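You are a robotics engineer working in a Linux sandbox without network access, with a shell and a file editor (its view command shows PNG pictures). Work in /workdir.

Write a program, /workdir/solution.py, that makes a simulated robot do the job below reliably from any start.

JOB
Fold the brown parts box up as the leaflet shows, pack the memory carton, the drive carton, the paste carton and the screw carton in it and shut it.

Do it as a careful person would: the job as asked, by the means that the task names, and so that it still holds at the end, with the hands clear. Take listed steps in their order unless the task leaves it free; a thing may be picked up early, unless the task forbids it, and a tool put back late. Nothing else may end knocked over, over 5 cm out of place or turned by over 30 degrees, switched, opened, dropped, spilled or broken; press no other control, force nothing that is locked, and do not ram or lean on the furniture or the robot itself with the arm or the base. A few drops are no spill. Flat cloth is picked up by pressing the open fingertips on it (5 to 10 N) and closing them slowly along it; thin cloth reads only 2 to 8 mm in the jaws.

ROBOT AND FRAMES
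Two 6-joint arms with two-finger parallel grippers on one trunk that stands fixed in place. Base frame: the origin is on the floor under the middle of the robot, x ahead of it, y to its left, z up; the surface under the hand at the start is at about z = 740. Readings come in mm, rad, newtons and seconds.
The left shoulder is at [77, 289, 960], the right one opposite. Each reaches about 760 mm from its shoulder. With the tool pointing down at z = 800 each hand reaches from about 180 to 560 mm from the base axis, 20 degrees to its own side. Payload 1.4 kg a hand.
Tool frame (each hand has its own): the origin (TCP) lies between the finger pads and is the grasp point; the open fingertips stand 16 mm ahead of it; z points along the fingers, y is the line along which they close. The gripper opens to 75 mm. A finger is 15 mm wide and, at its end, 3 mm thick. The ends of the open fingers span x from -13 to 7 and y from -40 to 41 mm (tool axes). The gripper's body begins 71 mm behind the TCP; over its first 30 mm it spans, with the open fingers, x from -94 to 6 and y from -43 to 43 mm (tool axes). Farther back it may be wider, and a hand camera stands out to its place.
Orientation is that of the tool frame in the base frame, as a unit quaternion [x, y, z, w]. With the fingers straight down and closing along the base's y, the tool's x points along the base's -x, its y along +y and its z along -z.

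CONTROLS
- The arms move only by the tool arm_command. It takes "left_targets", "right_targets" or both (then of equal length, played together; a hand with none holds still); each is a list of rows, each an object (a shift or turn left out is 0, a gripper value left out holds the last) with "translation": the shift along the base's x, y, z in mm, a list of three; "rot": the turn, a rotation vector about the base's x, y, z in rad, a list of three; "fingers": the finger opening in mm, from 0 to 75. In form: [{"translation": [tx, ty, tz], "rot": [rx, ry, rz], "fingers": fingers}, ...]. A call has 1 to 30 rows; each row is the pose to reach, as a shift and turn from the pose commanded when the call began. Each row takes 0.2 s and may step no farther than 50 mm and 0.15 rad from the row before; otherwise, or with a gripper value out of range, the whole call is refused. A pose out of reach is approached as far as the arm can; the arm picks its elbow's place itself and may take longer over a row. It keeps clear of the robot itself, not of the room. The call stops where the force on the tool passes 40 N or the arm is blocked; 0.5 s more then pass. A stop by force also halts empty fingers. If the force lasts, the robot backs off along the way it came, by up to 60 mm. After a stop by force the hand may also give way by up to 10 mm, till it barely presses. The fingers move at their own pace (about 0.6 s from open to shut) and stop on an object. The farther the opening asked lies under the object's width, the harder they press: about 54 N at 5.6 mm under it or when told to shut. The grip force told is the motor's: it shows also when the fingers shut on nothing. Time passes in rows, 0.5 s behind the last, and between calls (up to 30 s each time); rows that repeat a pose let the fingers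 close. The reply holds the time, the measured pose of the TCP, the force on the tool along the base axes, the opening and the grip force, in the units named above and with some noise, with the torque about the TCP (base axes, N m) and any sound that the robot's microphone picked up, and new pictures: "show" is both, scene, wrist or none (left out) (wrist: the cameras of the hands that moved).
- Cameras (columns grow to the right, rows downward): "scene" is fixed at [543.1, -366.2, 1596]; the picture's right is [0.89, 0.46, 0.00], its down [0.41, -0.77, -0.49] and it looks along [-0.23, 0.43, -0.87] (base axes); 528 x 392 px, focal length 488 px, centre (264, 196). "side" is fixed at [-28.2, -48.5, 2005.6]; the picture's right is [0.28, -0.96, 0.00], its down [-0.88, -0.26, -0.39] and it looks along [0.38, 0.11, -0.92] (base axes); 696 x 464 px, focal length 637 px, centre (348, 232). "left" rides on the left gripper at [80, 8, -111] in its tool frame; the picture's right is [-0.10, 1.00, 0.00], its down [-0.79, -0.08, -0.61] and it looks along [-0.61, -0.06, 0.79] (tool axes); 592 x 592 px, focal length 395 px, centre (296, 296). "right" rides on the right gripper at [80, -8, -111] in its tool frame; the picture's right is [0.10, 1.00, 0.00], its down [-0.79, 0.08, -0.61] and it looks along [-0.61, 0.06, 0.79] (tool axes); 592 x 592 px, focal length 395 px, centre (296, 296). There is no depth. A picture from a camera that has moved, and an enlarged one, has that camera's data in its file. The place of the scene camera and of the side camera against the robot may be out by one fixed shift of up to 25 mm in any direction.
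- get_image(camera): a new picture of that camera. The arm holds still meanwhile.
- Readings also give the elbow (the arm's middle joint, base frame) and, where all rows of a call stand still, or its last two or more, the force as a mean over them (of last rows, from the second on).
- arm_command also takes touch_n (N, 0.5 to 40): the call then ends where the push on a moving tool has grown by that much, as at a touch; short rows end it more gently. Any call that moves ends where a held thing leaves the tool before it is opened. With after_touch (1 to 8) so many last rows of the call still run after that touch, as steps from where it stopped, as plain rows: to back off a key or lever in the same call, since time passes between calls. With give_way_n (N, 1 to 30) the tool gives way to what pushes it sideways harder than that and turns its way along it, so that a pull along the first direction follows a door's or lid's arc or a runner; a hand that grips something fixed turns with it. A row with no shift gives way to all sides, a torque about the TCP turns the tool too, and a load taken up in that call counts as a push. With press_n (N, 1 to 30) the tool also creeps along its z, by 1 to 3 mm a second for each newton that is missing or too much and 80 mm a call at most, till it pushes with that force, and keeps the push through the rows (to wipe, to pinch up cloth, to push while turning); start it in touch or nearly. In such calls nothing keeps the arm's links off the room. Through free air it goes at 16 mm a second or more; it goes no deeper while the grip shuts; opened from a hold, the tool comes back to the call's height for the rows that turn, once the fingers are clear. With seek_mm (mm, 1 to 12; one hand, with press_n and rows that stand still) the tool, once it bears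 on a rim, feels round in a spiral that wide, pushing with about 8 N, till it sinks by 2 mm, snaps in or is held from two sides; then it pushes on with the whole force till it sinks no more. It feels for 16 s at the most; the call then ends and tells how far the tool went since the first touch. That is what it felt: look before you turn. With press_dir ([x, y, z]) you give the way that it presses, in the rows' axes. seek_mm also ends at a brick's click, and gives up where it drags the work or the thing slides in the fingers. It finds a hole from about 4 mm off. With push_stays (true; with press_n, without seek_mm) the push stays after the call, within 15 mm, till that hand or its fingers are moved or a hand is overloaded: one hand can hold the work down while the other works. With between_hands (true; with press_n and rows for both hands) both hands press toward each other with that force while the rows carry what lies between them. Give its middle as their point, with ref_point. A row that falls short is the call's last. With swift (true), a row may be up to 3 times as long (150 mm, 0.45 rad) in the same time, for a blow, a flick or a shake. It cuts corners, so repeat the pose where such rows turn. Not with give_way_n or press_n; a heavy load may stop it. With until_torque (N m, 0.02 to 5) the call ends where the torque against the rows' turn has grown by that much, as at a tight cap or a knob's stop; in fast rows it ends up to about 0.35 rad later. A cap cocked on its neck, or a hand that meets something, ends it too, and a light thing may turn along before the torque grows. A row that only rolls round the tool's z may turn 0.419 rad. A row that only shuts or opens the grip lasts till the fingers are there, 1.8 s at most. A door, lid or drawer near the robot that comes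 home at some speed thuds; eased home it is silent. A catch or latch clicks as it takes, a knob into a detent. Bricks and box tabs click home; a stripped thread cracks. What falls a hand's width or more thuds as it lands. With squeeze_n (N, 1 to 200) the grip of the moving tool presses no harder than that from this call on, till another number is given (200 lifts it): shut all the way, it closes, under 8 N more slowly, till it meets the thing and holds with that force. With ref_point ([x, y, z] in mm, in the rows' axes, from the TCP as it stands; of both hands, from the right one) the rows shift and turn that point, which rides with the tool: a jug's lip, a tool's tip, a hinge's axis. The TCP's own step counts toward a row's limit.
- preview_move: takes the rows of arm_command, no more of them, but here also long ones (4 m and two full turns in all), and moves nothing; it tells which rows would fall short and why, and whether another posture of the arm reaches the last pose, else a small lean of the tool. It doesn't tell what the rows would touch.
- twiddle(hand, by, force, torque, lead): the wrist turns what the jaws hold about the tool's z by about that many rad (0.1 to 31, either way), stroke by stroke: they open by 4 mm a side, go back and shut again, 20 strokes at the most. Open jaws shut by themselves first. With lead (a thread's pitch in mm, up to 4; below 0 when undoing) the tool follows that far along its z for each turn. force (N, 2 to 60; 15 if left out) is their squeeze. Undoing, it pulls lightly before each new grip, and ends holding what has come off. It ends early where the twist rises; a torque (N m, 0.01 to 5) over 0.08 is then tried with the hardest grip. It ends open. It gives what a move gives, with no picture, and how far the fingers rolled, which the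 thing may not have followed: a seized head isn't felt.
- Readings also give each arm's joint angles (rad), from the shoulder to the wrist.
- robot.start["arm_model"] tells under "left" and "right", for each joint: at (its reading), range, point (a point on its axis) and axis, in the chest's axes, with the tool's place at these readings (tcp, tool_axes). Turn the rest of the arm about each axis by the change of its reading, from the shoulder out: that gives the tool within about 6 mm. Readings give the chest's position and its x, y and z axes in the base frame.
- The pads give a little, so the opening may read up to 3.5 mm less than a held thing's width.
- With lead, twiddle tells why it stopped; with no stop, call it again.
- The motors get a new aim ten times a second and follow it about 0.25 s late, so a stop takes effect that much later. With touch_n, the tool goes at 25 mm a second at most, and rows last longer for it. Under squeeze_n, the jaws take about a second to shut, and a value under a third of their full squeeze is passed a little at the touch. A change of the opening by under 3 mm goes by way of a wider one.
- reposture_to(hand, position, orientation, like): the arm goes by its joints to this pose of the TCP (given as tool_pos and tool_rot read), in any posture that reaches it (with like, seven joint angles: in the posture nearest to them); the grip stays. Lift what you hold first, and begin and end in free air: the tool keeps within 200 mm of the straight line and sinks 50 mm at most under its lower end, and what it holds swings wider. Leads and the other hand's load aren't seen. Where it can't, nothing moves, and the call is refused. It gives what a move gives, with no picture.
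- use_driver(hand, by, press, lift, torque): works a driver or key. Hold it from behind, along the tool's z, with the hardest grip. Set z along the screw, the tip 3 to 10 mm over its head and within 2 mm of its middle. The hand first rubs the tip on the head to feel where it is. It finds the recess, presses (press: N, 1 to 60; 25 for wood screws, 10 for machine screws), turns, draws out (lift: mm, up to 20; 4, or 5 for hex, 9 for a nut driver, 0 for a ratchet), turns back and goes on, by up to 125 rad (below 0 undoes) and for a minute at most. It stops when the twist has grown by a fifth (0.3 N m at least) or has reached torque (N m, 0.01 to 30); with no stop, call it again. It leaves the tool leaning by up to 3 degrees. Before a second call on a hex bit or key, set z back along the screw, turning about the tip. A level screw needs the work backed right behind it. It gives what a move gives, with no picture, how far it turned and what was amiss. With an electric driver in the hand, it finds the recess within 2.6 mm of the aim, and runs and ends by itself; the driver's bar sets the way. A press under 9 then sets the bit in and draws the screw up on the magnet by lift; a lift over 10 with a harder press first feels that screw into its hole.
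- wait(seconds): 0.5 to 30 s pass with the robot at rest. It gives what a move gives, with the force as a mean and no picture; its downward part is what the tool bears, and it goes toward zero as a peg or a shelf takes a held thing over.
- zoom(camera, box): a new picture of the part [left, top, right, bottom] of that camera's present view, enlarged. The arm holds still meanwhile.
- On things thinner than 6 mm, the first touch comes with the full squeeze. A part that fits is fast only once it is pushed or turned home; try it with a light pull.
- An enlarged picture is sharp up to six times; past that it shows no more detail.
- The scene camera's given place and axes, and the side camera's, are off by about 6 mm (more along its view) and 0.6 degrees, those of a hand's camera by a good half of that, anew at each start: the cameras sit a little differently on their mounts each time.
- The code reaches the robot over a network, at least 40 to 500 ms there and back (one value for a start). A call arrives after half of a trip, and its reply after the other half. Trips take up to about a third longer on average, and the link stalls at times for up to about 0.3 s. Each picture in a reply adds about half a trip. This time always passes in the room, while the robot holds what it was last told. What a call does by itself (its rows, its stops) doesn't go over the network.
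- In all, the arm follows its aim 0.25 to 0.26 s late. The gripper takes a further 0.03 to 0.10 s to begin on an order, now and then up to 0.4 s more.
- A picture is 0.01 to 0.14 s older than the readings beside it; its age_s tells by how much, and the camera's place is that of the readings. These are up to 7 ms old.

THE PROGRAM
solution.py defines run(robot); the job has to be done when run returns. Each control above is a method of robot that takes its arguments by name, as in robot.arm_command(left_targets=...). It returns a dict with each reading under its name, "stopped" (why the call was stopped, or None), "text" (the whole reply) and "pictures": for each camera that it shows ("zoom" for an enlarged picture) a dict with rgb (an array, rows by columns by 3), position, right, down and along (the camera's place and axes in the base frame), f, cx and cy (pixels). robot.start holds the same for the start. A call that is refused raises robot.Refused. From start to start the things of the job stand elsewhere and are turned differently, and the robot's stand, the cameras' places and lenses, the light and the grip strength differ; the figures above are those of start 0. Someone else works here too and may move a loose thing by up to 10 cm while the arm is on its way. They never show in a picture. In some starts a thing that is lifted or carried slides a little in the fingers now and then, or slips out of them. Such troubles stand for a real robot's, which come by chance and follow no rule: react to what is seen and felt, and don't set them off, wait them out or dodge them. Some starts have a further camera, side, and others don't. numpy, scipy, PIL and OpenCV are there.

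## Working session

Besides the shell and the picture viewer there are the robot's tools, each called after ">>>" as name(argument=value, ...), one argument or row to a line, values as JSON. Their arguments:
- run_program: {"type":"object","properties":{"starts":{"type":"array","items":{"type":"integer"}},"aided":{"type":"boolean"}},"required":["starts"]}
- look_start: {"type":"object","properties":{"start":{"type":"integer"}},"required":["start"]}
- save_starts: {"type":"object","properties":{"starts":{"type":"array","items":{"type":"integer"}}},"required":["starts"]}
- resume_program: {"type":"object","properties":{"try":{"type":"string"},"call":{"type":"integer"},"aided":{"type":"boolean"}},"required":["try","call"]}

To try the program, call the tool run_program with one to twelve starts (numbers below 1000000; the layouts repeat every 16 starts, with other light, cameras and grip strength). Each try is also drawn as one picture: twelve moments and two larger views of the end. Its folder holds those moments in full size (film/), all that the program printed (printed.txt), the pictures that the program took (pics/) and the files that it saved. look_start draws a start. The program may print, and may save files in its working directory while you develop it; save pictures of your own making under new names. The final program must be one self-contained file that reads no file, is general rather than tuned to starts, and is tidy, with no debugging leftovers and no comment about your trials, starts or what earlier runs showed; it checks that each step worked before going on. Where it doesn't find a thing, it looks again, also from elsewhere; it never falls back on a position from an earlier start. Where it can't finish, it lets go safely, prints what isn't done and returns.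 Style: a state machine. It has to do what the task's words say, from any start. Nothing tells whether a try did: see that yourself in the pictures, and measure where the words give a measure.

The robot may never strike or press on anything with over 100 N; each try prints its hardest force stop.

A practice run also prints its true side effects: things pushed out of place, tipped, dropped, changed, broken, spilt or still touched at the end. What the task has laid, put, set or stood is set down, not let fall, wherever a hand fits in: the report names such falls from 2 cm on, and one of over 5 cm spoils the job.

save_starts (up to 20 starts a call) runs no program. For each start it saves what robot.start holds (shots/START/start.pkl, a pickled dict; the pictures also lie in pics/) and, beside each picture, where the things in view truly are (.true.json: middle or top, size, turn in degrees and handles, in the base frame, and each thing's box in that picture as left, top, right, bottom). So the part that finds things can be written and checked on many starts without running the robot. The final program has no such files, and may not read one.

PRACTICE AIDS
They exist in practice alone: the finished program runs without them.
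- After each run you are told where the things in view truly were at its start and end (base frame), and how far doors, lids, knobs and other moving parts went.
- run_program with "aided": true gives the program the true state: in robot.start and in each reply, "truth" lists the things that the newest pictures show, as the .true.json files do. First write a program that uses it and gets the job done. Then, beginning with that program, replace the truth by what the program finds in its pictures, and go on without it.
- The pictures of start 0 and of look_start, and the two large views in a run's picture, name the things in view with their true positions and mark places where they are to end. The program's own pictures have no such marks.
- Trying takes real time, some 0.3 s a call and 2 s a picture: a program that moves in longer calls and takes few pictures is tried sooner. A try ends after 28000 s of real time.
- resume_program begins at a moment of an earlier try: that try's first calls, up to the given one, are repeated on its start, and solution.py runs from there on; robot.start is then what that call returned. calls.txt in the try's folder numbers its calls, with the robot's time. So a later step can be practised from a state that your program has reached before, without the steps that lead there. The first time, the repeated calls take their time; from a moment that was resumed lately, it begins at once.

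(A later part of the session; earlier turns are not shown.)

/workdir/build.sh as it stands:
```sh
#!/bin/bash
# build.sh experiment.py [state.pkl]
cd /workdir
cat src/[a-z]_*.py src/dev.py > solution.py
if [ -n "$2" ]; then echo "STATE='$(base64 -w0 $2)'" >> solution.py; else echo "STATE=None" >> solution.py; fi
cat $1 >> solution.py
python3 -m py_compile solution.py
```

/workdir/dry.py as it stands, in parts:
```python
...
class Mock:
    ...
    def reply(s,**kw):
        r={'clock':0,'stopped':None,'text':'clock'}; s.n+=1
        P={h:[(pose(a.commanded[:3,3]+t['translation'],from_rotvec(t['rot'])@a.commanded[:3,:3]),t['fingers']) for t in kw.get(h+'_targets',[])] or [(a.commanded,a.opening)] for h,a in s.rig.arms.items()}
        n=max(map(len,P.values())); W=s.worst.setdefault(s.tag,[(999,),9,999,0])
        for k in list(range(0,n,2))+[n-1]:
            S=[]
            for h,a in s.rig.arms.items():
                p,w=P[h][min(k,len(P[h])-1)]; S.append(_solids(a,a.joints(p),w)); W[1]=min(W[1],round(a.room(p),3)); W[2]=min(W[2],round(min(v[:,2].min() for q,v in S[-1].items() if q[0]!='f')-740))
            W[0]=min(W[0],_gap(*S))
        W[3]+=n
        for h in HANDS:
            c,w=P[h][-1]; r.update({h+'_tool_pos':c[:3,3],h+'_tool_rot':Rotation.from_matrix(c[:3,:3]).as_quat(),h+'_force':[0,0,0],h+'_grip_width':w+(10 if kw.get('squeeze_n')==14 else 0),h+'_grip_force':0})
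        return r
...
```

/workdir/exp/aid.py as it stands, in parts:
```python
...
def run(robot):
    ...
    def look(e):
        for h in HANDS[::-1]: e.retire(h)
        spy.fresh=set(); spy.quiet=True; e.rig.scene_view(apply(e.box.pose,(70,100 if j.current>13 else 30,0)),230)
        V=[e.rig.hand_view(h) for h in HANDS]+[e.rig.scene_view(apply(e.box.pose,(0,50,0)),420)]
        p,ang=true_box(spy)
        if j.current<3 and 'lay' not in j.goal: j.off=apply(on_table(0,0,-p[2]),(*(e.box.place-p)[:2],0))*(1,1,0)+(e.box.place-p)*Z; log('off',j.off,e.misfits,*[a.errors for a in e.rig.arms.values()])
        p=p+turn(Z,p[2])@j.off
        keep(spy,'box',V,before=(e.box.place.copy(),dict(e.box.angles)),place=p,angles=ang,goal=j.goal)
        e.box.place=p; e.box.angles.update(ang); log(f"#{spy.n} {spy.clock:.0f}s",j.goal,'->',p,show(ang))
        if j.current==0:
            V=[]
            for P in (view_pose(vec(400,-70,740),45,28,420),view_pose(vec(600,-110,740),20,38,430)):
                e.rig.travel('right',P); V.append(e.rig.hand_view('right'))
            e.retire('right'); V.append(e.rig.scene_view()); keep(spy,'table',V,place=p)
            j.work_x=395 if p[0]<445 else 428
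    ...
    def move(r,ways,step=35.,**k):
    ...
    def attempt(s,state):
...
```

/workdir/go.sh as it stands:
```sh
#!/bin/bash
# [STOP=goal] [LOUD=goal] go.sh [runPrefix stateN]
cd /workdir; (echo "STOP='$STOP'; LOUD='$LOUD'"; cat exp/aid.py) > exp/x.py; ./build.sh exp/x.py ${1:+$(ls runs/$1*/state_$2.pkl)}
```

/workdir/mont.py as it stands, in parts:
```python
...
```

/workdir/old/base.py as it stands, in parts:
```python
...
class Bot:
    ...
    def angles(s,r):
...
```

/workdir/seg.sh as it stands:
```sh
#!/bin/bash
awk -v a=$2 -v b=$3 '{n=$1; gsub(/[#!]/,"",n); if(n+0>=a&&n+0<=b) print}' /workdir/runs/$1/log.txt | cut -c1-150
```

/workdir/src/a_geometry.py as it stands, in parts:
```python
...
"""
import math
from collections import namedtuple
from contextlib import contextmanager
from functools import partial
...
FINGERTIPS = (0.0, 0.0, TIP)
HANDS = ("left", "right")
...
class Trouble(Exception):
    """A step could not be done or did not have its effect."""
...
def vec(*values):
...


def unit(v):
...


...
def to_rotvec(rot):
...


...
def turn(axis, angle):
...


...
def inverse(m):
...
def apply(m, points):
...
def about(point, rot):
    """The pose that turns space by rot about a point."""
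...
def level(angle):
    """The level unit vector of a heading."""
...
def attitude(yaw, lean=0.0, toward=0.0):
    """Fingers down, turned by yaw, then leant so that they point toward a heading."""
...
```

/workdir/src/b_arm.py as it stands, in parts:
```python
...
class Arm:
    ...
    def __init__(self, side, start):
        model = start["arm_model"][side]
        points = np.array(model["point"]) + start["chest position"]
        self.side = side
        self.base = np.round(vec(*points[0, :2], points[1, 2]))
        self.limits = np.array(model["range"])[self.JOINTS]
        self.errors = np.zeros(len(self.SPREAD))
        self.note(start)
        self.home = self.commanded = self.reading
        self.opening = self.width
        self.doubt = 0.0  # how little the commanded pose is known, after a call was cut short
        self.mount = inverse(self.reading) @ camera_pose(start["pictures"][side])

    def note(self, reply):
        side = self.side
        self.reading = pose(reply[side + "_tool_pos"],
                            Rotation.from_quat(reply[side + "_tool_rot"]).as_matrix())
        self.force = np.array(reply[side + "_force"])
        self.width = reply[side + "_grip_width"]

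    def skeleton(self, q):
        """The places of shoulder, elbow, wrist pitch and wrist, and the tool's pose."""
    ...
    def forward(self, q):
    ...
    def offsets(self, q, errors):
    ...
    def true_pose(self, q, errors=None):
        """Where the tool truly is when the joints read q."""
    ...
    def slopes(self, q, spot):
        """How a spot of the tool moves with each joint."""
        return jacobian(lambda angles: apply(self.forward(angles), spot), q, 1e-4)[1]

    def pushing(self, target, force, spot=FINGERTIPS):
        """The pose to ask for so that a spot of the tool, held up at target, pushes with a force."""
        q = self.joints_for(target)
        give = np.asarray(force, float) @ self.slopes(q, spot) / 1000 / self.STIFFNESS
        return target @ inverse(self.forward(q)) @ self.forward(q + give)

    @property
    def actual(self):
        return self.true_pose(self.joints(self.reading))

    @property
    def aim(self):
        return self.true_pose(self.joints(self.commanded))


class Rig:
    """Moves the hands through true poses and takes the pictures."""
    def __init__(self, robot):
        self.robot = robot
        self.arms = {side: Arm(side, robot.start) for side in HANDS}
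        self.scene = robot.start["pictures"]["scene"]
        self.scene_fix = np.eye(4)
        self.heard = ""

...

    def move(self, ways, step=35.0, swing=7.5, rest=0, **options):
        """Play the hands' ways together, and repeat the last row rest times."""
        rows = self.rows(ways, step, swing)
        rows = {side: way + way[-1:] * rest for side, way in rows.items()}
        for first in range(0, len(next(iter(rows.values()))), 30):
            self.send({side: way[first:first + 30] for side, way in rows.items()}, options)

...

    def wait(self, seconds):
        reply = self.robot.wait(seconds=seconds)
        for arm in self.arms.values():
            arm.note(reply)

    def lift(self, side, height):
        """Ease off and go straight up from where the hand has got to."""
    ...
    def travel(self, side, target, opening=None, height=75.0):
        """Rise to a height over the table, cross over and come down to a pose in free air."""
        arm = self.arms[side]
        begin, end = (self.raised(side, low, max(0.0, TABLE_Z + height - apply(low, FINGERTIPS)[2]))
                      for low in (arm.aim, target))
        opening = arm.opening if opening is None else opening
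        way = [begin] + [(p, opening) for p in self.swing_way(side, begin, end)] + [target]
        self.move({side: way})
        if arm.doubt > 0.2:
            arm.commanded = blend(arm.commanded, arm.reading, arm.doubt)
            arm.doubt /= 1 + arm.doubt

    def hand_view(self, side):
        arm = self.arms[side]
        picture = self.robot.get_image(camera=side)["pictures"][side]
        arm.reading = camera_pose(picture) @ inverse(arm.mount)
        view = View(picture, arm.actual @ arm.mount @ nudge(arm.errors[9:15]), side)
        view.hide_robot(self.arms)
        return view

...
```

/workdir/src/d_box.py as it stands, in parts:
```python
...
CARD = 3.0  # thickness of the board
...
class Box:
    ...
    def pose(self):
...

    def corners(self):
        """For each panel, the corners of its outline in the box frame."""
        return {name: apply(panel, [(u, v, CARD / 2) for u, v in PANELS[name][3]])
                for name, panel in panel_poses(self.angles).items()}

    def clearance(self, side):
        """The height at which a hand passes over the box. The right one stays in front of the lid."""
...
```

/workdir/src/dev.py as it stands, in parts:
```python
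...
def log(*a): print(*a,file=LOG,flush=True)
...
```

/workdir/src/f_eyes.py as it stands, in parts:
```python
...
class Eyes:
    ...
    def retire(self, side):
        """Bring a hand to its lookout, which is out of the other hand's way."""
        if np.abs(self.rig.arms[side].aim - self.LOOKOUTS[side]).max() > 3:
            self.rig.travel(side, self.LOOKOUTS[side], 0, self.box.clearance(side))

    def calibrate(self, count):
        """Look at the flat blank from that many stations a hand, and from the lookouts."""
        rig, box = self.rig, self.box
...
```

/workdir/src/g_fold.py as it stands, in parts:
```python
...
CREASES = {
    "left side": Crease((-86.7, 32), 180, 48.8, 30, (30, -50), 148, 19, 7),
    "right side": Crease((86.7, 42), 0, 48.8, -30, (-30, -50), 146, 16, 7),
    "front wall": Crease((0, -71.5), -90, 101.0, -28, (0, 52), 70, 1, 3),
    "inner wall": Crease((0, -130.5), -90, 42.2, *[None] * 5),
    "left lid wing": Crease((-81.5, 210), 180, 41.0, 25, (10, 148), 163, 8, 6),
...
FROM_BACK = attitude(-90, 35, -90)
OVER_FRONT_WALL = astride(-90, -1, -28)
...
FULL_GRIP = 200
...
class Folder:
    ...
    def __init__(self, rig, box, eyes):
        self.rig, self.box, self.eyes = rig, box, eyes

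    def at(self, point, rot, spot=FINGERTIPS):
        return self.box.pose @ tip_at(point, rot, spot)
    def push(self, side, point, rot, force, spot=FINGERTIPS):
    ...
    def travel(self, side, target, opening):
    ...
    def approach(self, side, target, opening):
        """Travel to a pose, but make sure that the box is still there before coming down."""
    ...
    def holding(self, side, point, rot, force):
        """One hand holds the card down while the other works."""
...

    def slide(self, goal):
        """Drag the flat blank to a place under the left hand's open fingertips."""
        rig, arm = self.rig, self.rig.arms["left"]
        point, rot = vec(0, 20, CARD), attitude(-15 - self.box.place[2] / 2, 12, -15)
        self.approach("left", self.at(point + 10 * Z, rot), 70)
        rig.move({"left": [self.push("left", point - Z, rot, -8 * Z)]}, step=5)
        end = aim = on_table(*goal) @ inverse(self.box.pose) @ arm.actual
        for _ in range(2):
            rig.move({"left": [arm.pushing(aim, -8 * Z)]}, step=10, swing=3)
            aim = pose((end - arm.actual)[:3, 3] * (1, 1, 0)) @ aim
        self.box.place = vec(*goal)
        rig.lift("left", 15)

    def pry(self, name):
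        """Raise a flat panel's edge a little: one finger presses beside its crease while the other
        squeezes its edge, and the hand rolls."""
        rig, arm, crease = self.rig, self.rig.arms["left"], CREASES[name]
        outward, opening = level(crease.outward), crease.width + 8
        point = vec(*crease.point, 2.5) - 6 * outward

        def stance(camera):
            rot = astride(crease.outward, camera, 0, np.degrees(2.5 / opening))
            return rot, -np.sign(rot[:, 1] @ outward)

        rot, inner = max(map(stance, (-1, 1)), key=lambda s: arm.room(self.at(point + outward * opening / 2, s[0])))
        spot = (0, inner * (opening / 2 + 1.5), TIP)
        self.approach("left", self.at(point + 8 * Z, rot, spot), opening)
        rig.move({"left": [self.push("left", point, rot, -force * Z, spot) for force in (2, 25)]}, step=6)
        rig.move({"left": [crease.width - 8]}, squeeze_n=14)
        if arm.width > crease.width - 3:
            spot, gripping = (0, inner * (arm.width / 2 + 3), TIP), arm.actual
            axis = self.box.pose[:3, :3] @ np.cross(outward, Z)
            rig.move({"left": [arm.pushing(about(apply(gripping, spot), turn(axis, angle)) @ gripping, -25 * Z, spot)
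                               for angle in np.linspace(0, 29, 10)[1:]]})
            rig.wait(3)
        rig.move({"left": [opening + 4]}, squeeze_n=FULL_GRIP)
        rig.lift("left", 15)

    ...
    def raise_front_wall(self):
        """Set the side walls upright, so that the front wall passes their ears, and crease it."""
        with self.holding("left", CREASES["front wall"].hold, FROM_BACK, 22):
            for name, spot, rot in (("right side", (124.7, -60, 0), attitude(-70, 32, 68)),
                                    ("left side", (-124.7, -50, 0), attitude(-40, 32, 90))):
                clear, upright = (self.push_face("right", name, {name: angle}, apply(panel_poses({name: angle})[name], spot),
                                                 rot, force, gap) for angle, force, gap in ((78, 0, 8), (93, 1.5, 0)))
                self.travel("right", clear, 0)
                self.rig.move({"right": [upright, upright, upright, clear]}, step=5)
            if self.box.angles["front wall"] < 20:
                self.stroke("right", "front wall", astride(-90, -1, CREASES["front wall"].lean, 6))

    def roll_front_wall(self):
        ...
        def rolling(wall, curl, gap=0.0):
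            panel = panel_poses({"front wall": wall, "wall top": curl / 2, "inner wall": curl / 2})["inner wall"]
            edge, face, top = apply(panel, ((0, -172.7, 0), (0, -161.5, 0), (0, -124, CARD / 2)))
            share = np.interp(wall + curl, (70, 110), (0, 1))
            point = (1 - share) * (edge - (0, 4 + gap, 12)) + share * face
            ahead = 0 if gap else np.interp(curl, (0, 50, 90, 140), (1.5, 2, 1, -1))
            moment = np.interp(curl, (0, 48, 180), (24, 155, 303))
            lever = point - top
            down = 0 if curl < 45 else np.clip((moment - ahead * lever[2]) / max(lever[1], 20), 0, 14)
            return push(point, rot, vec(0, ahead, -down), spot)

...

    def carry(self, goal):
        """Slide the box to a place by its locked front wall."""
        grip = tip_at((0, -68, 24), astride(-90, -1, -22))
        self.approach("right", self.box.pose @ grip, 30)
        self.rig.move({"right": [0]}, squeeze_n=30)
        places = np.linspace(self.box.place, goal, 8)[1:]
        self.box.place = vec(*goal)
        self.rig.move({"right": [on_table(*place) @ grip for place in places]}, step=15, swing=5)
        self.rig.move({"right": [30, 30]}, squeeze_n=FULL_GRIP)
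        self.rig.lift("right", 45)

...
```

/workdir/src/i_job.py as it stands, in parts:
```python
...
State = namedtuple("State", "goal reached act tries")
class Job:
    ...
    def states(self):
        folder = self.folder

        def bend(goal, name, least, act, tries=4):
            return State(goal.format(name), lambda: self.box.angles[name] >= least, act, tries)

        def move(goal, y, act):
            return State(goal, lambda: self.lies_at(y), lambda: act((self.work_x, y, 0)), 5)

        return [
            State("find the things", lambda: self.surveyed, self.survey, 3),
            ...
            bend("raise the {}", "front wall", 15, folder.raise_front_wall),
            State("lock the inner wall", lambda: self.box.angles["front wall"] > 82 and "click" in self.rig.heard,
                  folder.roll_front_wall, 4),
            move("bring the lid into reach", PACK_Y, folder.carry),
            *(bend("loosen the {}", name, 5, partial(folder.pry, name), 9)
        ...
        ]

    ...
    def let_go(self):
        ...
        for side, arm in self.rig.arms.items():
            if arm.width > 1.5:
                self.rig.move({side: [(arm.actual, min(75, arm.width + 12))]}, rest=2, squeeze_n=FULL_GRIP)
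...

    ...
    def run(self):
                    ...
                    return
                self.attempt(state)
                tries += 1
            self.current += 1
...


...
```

```bash
cd /workdir; ./seg.sh 069_start4 250 340 | grep -v "tip([-0-9.]*,[-0-9.]*,[12][0-9][0-9]" | sed 's/LB=90 //; s/RB=9. //; s/ dz.*//' | uniq -f1 | cut -c1-90 | head -70
```

```text
 #250 444s l tip(-0.9,51.9,81.5) lag(-1,-0,2) F(-4,-0,1) g0.0/39
 #251 445s l tip(2.1,52.9,11.3) lag(2,1,2) F(-1,0,3) g0.0/39
 #252 447s l tip(2.7,55.3,2.7) lag(1,-17,15) F(-5,-0,20) g0.0/39
 #253 452s r tip(135.3,-102.6,11.7) lag(-1,-0,1) F(-8,-5,1) g0.0/37
 #254 456s r tip(64.7,-112.7,8.8) lag(0,-1,-2) F(5,2,-3) g0.0/37
 #255 T LS=80 RS=85 RF=34 IW=9 (403,144,741,1,0)
 #256 461s r tip(66.9,-23.5,21.5) lag(-2,0,-1) F(-7,-6,2) g0.0/36
 #257 T LS=80 RS=79 LF=91 RF=157 (403,144,741,1,0)
 #259 468s r tip(48.8,-98.9,13.8) lag(-1,0,-1) F(-4,-1,1) g0.0/37
 #261 475s l tip(1.8,49.9,18.4) lag(2,-2,0) F(0,2,-2) g0.0/39
#266 478s fold in the right front ear -> [406.3 150.8   0.7] LS=80 RS=79 LF=91 RF=157 IW=9
 #267 482s l tip(0.2,53.2,79.1) lag(0,1,0) F(-2,-0,2) g0.0/39
 #268 483s l tip(1.0,52.0,7.7) lag(1,-0,-1) F(-3,-0,2) g0.0/39
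 #269 485s l tip(0.9,53.4,2.4) lag(-1,-18,15) F(-2,3,26) g0.0/39
 #270 490s r tip(114.8,-60.0,37.9) lag(-1,0,-0) F(-0,0,2) g0.0/37
 #271 494s r tip(117.9,-59.1,39.1) lag(2,1,1) F(-7,-4,2) g0.0/37
 #272 T LS=80 RS=87 LF=91 RF=91 (404,144,741,1,0)
 #273 497s r tip(-123.9,-52.5,37.9) lag(0,-2,-0) F(0,-1,2) g0.0/37
 #274 500s r tip(-125.7,-50.6,36.9) lag(-2,-1,-2) F(2,1,-1) g0.0/37
 #275 T LS=88 RS=87 LF=91 RF=91 (404,144,741,1,0)
 #276 504s r tip(3.9,-150.0,13.1) lag(-0,2,-0) F(0,-0,2) g56.3/0
 #277 506s r tip(2.4,-153.3,2.9) lag(4,3,6) F(-4,-4,12) g56.3/0
 #278 T LS=88 RS=87 LF=91 RF=91 IW=9 (404,144,741,1,0)
 #279 507s r tip(0.6,-146.7,3.7) lag(0,-15,-0) F(1,-3,9) g56.8/2
 #280 T LS=88 RS=87 LF=91 RF=91 IW=9 (404,144,741,1,0)
 #281 510s r tip(1.6,-142.5,6.4) lag(-6,-17,-9) F(0,-2,-2) g56.8/2
 #282 T LS=88 RS=87 LF=91 RF=91 IW=9 (404,144,741,1,0)
 #283 513s r tip(5.4,-71.8,98.0) lag(-0,1,0) F(-4,-4,-0) g56.3/0
 #284 T LS=88 RS=87 LF=91 RF=91 FW=13 IW=10 (404,144,741,1,0)
 #286 520s r tip(3.1,-147.3,48.5) lag(-1,-1,-1) F(5,5,-2) g56.3/0
 #287 T LS=88 RS=87 LF=91 RF=91 FW=13 IW=10 (404,144,741,1,0)
 #289 525s l tip(1.4,50.9,18.5) lag(1,-1,0) F(2,0,-2) g0.0/39
#294 528s raise the front wall -> [406.3 149.8   0.7] LS=88 RS=87 LF=91 RF=91 FW=13 IW=10
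 #295 532s l tip(1.6,50.2,78.7) lag(2,-2,4) F(0,-0,2) g0.0/39
 #296 533s l tip(0.6,51.0,10.4) lag(1,-1,1) F(0,0,3) g0.0/39
 #297 535s l tip(0.4,53.9,2.4) lag(-1,-18,15) F(-1,0,25) g0.0/39
 #298 540s r tip(117.0,-60.5,38.9) lag(1,-0,1) F(-2,-0,3) g0.0/41
 #299 544s r tip(116.8,-59.3,39.2) lag(1,1,1) F(-6,-3,2) g0.0/41
 #300 T LS=88 RS=87 LF=91 RF=91 FW=13 (404,143,741,1,0)
 #301 547s r tip(-124.7,-48.7,39.2) lag(-1,1,1) F(-1,-1,2) g0.0/41
 #302 550s r tip(-124.2,-50.0,37.1) lag(-0,0,-1) F(3,3,-3) g0.0/41
 #303 T LS=88 RS=87 LF=91 RF=91 FW=13 (404,143,741,1,0)
 #304 554s r tip(3.1,-146.3,16.9) lag(-1,3,4) F(1,-1,2) g55.6/0
 #305 556s r tip(2.5,-149.5,3.0) lag(4,4,6) F(-2,-0,11) g55.6/0
 #306 T LS=88 RS=87 LF=90 RF=91 FW=5 IW=10 (404,143,741,1,0)
 #307 557s r tip(1.0,-142.0,4.1) lag(1,-13,0) F(-4,-7,7) g55.8/0
 #308 T LS=88 RS=87 LF=90 RF=91 FW=5 IW=10 (404,143,741,1,0)
 #309 560s r tip(2.3,-140.1,6.9) lag(-5,-17,-8) F(4,-0,-2) g55.9/2
 #310 T LS=88 RS=87 LF=90 RF=91 FW=5 IW=10 (405,143,741,1,0)
 #311 564s r tip(3.8,-79.3,95.9) lag(-2,-6,-2) F(-4,-7,-1) g55.7/1
 #312 T LS=88 RS=87 LF=90 RF=91 FW=57 WT=7 IW=17 (405,143,741,1,0)
 #314 570s r tip(3.8,-147.8,46.7) lag(-1,-1,-3) F(3,3,-0) g55.6/0
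 #315 T LS=88 RS=87 LF=90 RF=91 FW=30 IW=11 (405,143,741,1,0)
 #317 575s l tip(0.9,50.7,17.6) lag(1,-1,-1) F(0,0,-2) g0.0/39
#322 578s raise the front wall -> [407.3 149.8   0.7] LS=88 RS=87 LF=90 RF=91 FW=30 IW=11
 #323 582s l tip(-0.3,53.3,87.6) lag(-0,1,2) F(-5,0,1) g0.0/39
 #324 583s l tip(-0.1,51.3,11.7) lag(-0,-1,3) F(-0,0,2) g0.0/39
 #325 585s l tip(-0.3,55.0,2.3) lag(-2,-17,15) F(-4,1,27) g0.0/39
 #326 588s r tip(0.1,-205.4,23.9) lag(-2,0,-0) F(-0,-0,2) g50.2/0
 #327 592s r tip(0.6,-76.2,80.8) lag(2,-4,4) F(-2,-8,4) g49.9/0
 #328 T LS=88 RS=87 LF=90 RF=91 FW=91 WT=14 IW=24 (405,143,741,1,0)
 #329 595s r tip(-0.4,-68.8,30.7) lag(9,17,10) F(1,3,5) g50.3/1
 #330 T LS=90 RS=90 LF=90 RF=91 FW=90 WT=98 IW=31 (405,143,741,1,0)
 #331 598s r tip(-2.2,-60.4,19.7) lag(-0,-1,9) F(-1,-4,1) g22.6/6
   !#331 stopped in row 9 (right hand): the held thing left the tool; the commanded pose i
 #332 600s l tip(0.3,52.2,16.2) lag(1,2,-4) F(4,0,-3) g0.0/39
 #333 601s r tip(-0.3,-60.3,20.6) lag(1,0,0) F(-2,-3,1) g36.2/1
 #334 602s r tip(-0.0,-60.5,30.3) lag(0,-0,-5) F(0,1,-3) g36.2/2
#340 609s lock the inner wall -> [406.3 152.8   0.1] LS=88 RS=90 LF=89 RF=91 FW=90 WT=54 I
```

```bash
cd /workdir; grep -h "WT=" runs/05[456]*/log.txt | sed 's/T LS.*FW/FW/; s/(.*//' | uniq -f1 | tr '\n' ';'; echo; cat old/exp065/roll1.py | cut -c1-220 | sed -n 2,28p; python3 mont.py 2 500 runs/069_start4/p32[89].jpg runs/069_start4/p330.jpg
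```

```text
 #229 FW=54 WT=9 IW=21 ; #237 FW=90 WT=15 IW=28 ; #239 FW=90 WT=64 IW=30 ; #241 FW=88 WT=97 IW=42 ; #243 FW=90 WT=75 IW=94 ; #240 FW=89 WT=98 IW=60 ; #242 FW=90 WT=89 IW=72 ; #244 FW=90 WT=82 IW=82 ; #246 FW=90 WT=75 IW=93 ; #248 FW=90 WT=70 IW=106 ; #250 FW=90 WT=69 IW=109 ; #252 FW=90 WT=70 IW=110 ; #255 FW=90 WT=70 IW=108 ; #268 FW=90 WT=70 IW=109 ; #270 FW=90 WT=81 IW=100 ; #272 FW=90 WT=80 IW=99 ;
    P=panel_poses(angles)[name]; p=apply(P,(*local,0)); n=P[:3,2]
    L=apply(inverse(P)@tip_at(p,R),cloud(w)); L=L[inpoly(L,PANELS[name][3])]
    return j.push(h,p-n*(L[:,2].max()+gap),R,n*f)
def nudge_side(j,h,su,v,R):
    name='left side' if su<0 else 'right side'
    def pt(t,f=0,gap=0): return face(j,h,name,{name:t},(su*(86.7+38),v),R,f,gap)
    j.rig.travel(h,pt(78,0,8),0); j.rig.move({h:[pt(93,1.5)]},step=5,rest=2); j.rig.move({h:[pt(78,0,8)]}); j.ang((su*60,-60,20),260,'scene')
def roll(j,h,u,R,w=50):
    s=np.sign((R@Y)[1]); spot=(3,s*(w/2+1.5),TIP); a=j.rig.arms[h]
    def pt(fw,T,extra=0):
        P=panel_poses({'front wall':fw,'wall top':T/2,'inner wall':T/2})['inner wall']
        edge=apply(P,(u,-172.7,0)); face=apply(P,(u,-127.5-34,0)); k=np.clip((fw+T-70)/40,0,1)
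        p=(1-k)*(edge-vec(0,4+extra,12))+k*face
        top=apply(P,(u,-124,1.5)); r=p-top; Fv=0 if extra else np.interp(T,(0,50,90,140),(1.5,2,1,-1))
        Fz=0 if T<45 else np.clip((Fv*r[2]-moment(T/2,165))/max(r[1],20),-14,0)
        return j.push(h,p,R,(0,Fv,Fz),spot)
    j.rig.travel(h,pt(20,0,8),w)
    for part in ([(30,8),(45,15),(60,22),(75,32),(84,45),(86,55)],[(87,70),(87,85),(88,100)],[(88,115),(89,135)]):
        j.rig.move({h:[pt(*x) for x in part]},step=14)
    j.rig.move({h:[(j.push(h,(u,-57,22),R,(0,1,-5)),36),(j.push(h,(u,-62,12),R,(0,1,-2)),24)]},step=4); j.peek((0,-70,25),200,'scene')
    for w in (19,16,13,10,7,0):
        j.rig.move({h:[(j.push(h,(u,-73+max(w,10)/2,12),R,(0,1,0)),w)]},step=4,rest=2); j.pic(h)
    j.rig.move({h:[30,30,j.at((u,-68,70),R)]},step=10)
def run(robot):
    j,spy=setup(robot); rig=j.rig; spy.quiet=True
    spy.quiet=False
    roll(j,'right',0,across(-90,-1,-28,0))
```

View /workdir/pics/m.png

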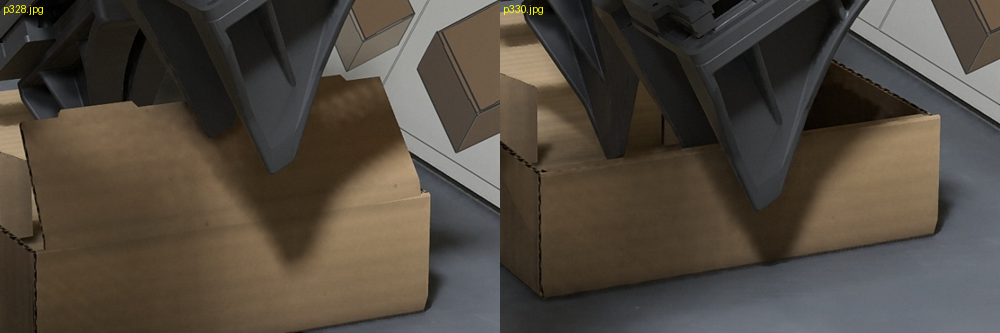

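```bash
cd /workdir; cat > ed.py <<'E'
def sub(f,a,b,n=1):
    p='/workdir/'+(f if '/' in f else 'src/'+[x for x in __import__('os').listdir('/workdir/src') if x.startswith(f)][0]); s=open(p).read()
    assert s.count(a)>=1,('missing',f,a[:60]); assert n==0 or s.count(a)==n,('count',s.count(a),a[:60])
    open(p,'w').write(s.replace(a,b))
def cut(f,a,z,b):
    """replace from a up to (not including) z"""
    p='/workdir/'+(f if '/' in f else 'src/'+[x for x in __import__('os').listdir('/workdir/src') if x.startswith(f)][0]); s=open(p).read()
    assert s.count(a)==1,('count',s.count(a),a[:60]); i=s.index(a); k=s.index(z,i+len(a)) if z else len(s)
    open(p,'w').write(s[:i]+b+s[k:])
E
python3 - <<'E'
from ed import *
sub('b_','''        give = np.asarray(force, float) @ self.slopes(q, spot) / 1000 / self.STIFFNESS
        return target @ inverse(self.forward(q)) @ self.forward(q + give)''','''        return self.true_pose(q + np.asarray(force, float) @ self.slopes(q, spot) / 1000 / self.STIFFNESS)''')
sub('b_','apply(self.forward(angles), spot), q, 1e-4)[1]','apply(self.forward(angles), spot), q + self.offsets(q, self.errors), 1e-4)[1]')
sub('b_','''        self.doubt = 0.0  # how little the commanded pose is known, after a call was cut short''','''        self.unsure = False  # a call that is cut short leaves the commanded pose a little in doubt''')
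sub('b_','''        self.width = reply[side + "_grip_width"]
''','''        self.width = reply[side + "_grip_width"]
        self.posture = list(reply[side + "_joint angles"])
''')
cut('b_','    def move(self, ways','    def wait(self','''    def move(self, ways, step=35.0, swing=7.5, rest=0, laden=False, **options):
        """Play the hands' ways together, and repeat the last row rest times.

        Card that springs off a finger ends a call as if a load were lost; unless the hand is
        laden, the move then goes on.
        """
        rows = self.rows(ways, step, swing)
        rows = {side: way + way[-1:] * rest for side, way in rows.items()}
        left = len(next(iter(rows.values())))
        standing = {side: (arm.commanded, arm.opening) for side, arm in self.arms.items()}
        while left:
            played, slipped = self.send({side: way[-left:][:30] for side, way in rows.items()}, options)
            left -= played
            if slipped and laden:
                raise Trouble("the load left the fingers")
            if slipped:
                left = max(left, 1)
                rows = {side: rows.get(side, [standing[side]] * left) for side in HANDS}

    def send(self, rows, options):
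        """One call. Returns how many rows were played, and whether something left the fingers."""
        call = dict(options)
        for side, way in rows.items():
            origin = self.arms[side].commanded
            call[side + "_targets"] = [
                {"translation": (target[:3, 3] - origin[:3, 3]).tolist(),
                 "rot": to_rotvec(target[:3, :3] @ origin[:3, :3].T).tolist(),
                 "fingers": float(np.clip(opening, 0, 75))} for target, opening in way]
        reply = self.robot.arm_command(**call)
        self.clicks += reply["text"].count("click")
        slip = re.search(r"row (\\d+).*left the tool", reply["text"])
        whole = not reply["stopped"] and "out of reach" not in reply["text"]
        for side, arm in self.arms.items():
            before = arm.reading
            arm.note(reply)
            if side in rows:
                arm.commanded, arm.opening = rows[side][-1]
            if reply["stopped"] or (side in rows and not whole):
                arm.commanded, arm.unsure = arm.reading if side in rows else before, True
        if not (whole or slip):
            raise Trouble(f"a move of the {' and '.join(rows)} hand was cut short")
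        return min(len(way), int(slip[1]) if slip else 30), bool(slip)

    def settle(self, side):
        """In free air, make the commanded pose known again by naming it outright."""
        arm = self.arms[side]
        reply = self.robot.reposture_to(hand=side, position=arm.commanded[:3, 3].tolist(), like=arm.posture,
                                        orientation=Rotation.from_matrix(arm.commanded[:3, :3]).as_quat().tolist())
        arm.note(reply)
        arm.unsure = False

''')
cut('b_','        if arm.doubt > 0.2:','\n    def hand_view','')
sub('b_','self.heard = ""','self.clicks = 0')
sub('a_','import math\n','import math\nimport re\n')
sub('f_','''0, self.box.clearance(side))
''','''0, self.box.clearance(side))
        if self.rig.arms[side].unsure:
            self.rig.settle(side)
''')
cut('g_','    def slide(self, goal):','    def pry(self','''    def slide(self, goal):
        """Turn the flat blank, and drag it to a place, under the left hand's open fingertips."""
        rig, arm, box = self.rig, self.rig.arms["left"], self.box
        yaw = -15 - box.place[2] / 2
        point, rot = vec(0, 40, 0), attitude(yaw, 12, yaw)
        self.approach("left", self.at(point + 12 * Z, rot), 70)
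        rig.move({"left": [self.at(point, rot)]}, step=5)
        if abs(goal[2] - box.place[2]) > 1.5:
            turns = np.linspace(0, goal[2] - box.place[2] + np.sign(goal[2] - box.place[2]), 6)
            rig.move({"left": [self.push("left", point, turn(Z, angle) @ rot, -16 * Z) for angle in turns]}, swing=2)
            turned = about(apply(box.pose, point), turn(Z, goal[2] - box.place[2])) @ box.pose
            box.place = vec(*turned[:2, 3], goal[2])
        shift = vec(*(goal - box.place)[:2], 0)
        end = apply(arm.actual, FINGERTIPS) + shift
        box.place = vec(*goal)
        for _ in range(2):
            rig.move({"left": [self.push("left", point, rot, 2.5 * unit(shift) - 3 * Z)]}, step=10)
            point += (end - apply(arm.actual, FINGERTIPS) + 2 * unit(shift)) * (1, 1, 0)
        rig.lift("left", 15)

''')
sub('g_','''        rig.move({"left": [self.push("left", point, rot, -force * Z, spot) for force in (2, 25)]}, step=6)
''','''        rig.move({"left": [self.push("left", point, rot, -force * Z, spot) for force in (0, 0, 10, 23)]}, step=5)
''')
sub('g_','vec(*crease.point, 2.5) - 6 * outward','vec(*crease.point, 0) - 7 * outward')
sub('g_','level(crease.outward), crease.width + 8','level(crease.outward), crease.width + 9')
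sub('g_','self.at(point + 8 * Z, rot, spot), opening)\n        rig.move({"left": [self.push("left", point, rot, -force','self.at(point + 10 * Z, rot, spot), opening)\n        rig.move({"left": [self.push("left", point, rot, -force')
cut('g_','            edge, face, top = apply(panel','            ahead = 0 if gap','''            edge, face, top = apply(panel, ((0, -172.7, 0), (0, -161.5, -gap), (0, -124, CARD / 2)))
            share = np.interp(wall + curl, (70, 110), (0, 1))
            point = (1 - share) * (edge - (0, 4 + gap, 12)) + share * face
''')
cut('g_','''        with self.holding("left", CREASES["front wall"].hold, FROM_BACK, 22):
            if self.box.angles["front wall"] < 80:''','    def carry','''        wall, curl = self.box.angles["front wall"], self.box.curl
        with self.holding("left", CREASES["front wall"].hold, FROM_BACK, 22):
            self.travel("right", rolling(wall - 6, curl - 10, 8), opening)
            rig.move({"right": [rolling(max(wall, a), max(curl, b)) for a, b in stages if a > wall or b > curl]
                      + [rolling(*stages[-1])]}, step=11)
            rig.move({"right": [(push((0, -57, 22), rot, vec(0, 1, -5)), 36),
                                (push((0, -62, 12), rot, vec(0, 1, -2)), 24)]}, step=4)
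            for width in (19, 16, 13, 10, 7, 0):
                rig.move({"right": [(push((0, max(width, 10) / 2 - 73, 12), rot, Y), width)]}, step=4, rest=2)
            rig.move({"right": [26, 26, self.at((0, -68, 24), rot)]}, step=10)
            self.drive_tabs(0)

    def drive_tabs(self, u):
        """Pinch the front wall lightly and wipe its inner side down, so that the tabs click in."""
        self.rig.move({"right": [0]}, squeeze_n=12)
        self.rig.move({"right": [self.push("right", (u, -68, 14), OVER_FRONT_WALL, -22 * Z)]}, step=3, rest=2)
        self.rig.move({"right": [self.at((u, -68, 16), OVER_FRONT_WALL), 26, 26]}, squeeze_n=FULL_GRIP)

    def lock_tabs(self):
        u = (-35, 20, 0)[self.tries % 3]
        self.approach("right", self.at((u, -66, 24), OVER_FRONT_WALL), 34)
        self.rig.move({"right": [self.at((u, -68, 12), OVER_FRONT_WALL), 0, 0, 26, 26,
                                 self.at((u, -68, 24), OVER_FRONT_WALL)]}, step=6)
        self.drive_tabs(u)

''')
sub('g_','''        self.rig, self.box, self.eyes = rig, box, eyes
''','''        self.rig, self.box, self.eyes = rig, box, eyes
        self.tries = 0  # how often the present step has been tried before
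''')
sub('d_','''    def corners(self):''','''    @property
    def curl(self):
        """How far the inner wall is turned against the front wall."""
        return self.angles["wall top"] + self.angles["inner wall"]

    def corners(self):''')
cut('i_','            State("lock the inner wall"','            move("bring','''            State("roll in the inner wall", lambda: self.box.angles["front wall"] > 80 and self.box.curl > 160,
                  folder.roll_front_wall, 4),
            State("lock the tabs", lambda: self.rig.clicks >= 2, folder.lock_tabs, 5),
''')
sub('i_','''                self.attempt(state)
''','''                self.folder.tries = tries
                self.attempt(state)
''')
sub('i_','''            if arm.width > 1.5:''','''            if arm.width > arm.opening + 1.5:''')
sub('exp/aid.py',"        if j.current==0:\n","        if j.current==0:\n            a=e.rig.arms['left']; log('pre',(a.reading-a.commanded)[:3,3]); a.commanded=pose((5,0,4))@a.commanded\n            try: e.rig.settle('left'); log('settled',spy.clock,(a.reading-a.commanded)[:3,3],spy.last['text'][:200]); e.rig.move({'left':[pose((0,0,20))@a.aim,a.aim]}); log('post',(a.reading-a.commanded)[:3,3])\n            except Exception as x: log('settle',x); a.commanded=pose((-5,0,-4))@a.commanded; Rig.settle=lambda r,h:setattr(r.arms[h],'commanded',r.arms[h].reading) or setattr(r.arms[h],'unsure',False)\n")
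sub('exp/aid.py',"j.current>13","j.current>14")
sub('./dry.py',"h+'_grip_force':0}","h+'_grip_force':0,h+'_joint angles':[0]*7}")
E
grep -h "heard" runs/05[56]*/log.txt runs/06*/log.txt | sort | uniq -c | head -5; python3 dry.py "[((428,150,0),0)]"; LOUD=the ./go.sh
```

```text
      1    !#269 heard: click, click
(428, 150, 0) 0 calls 252 rows 2047
    roll (35, 'f1', 'body') room 0.394 low 47
    shut (35, 'f1', 'body') room 0.128 low 52
```

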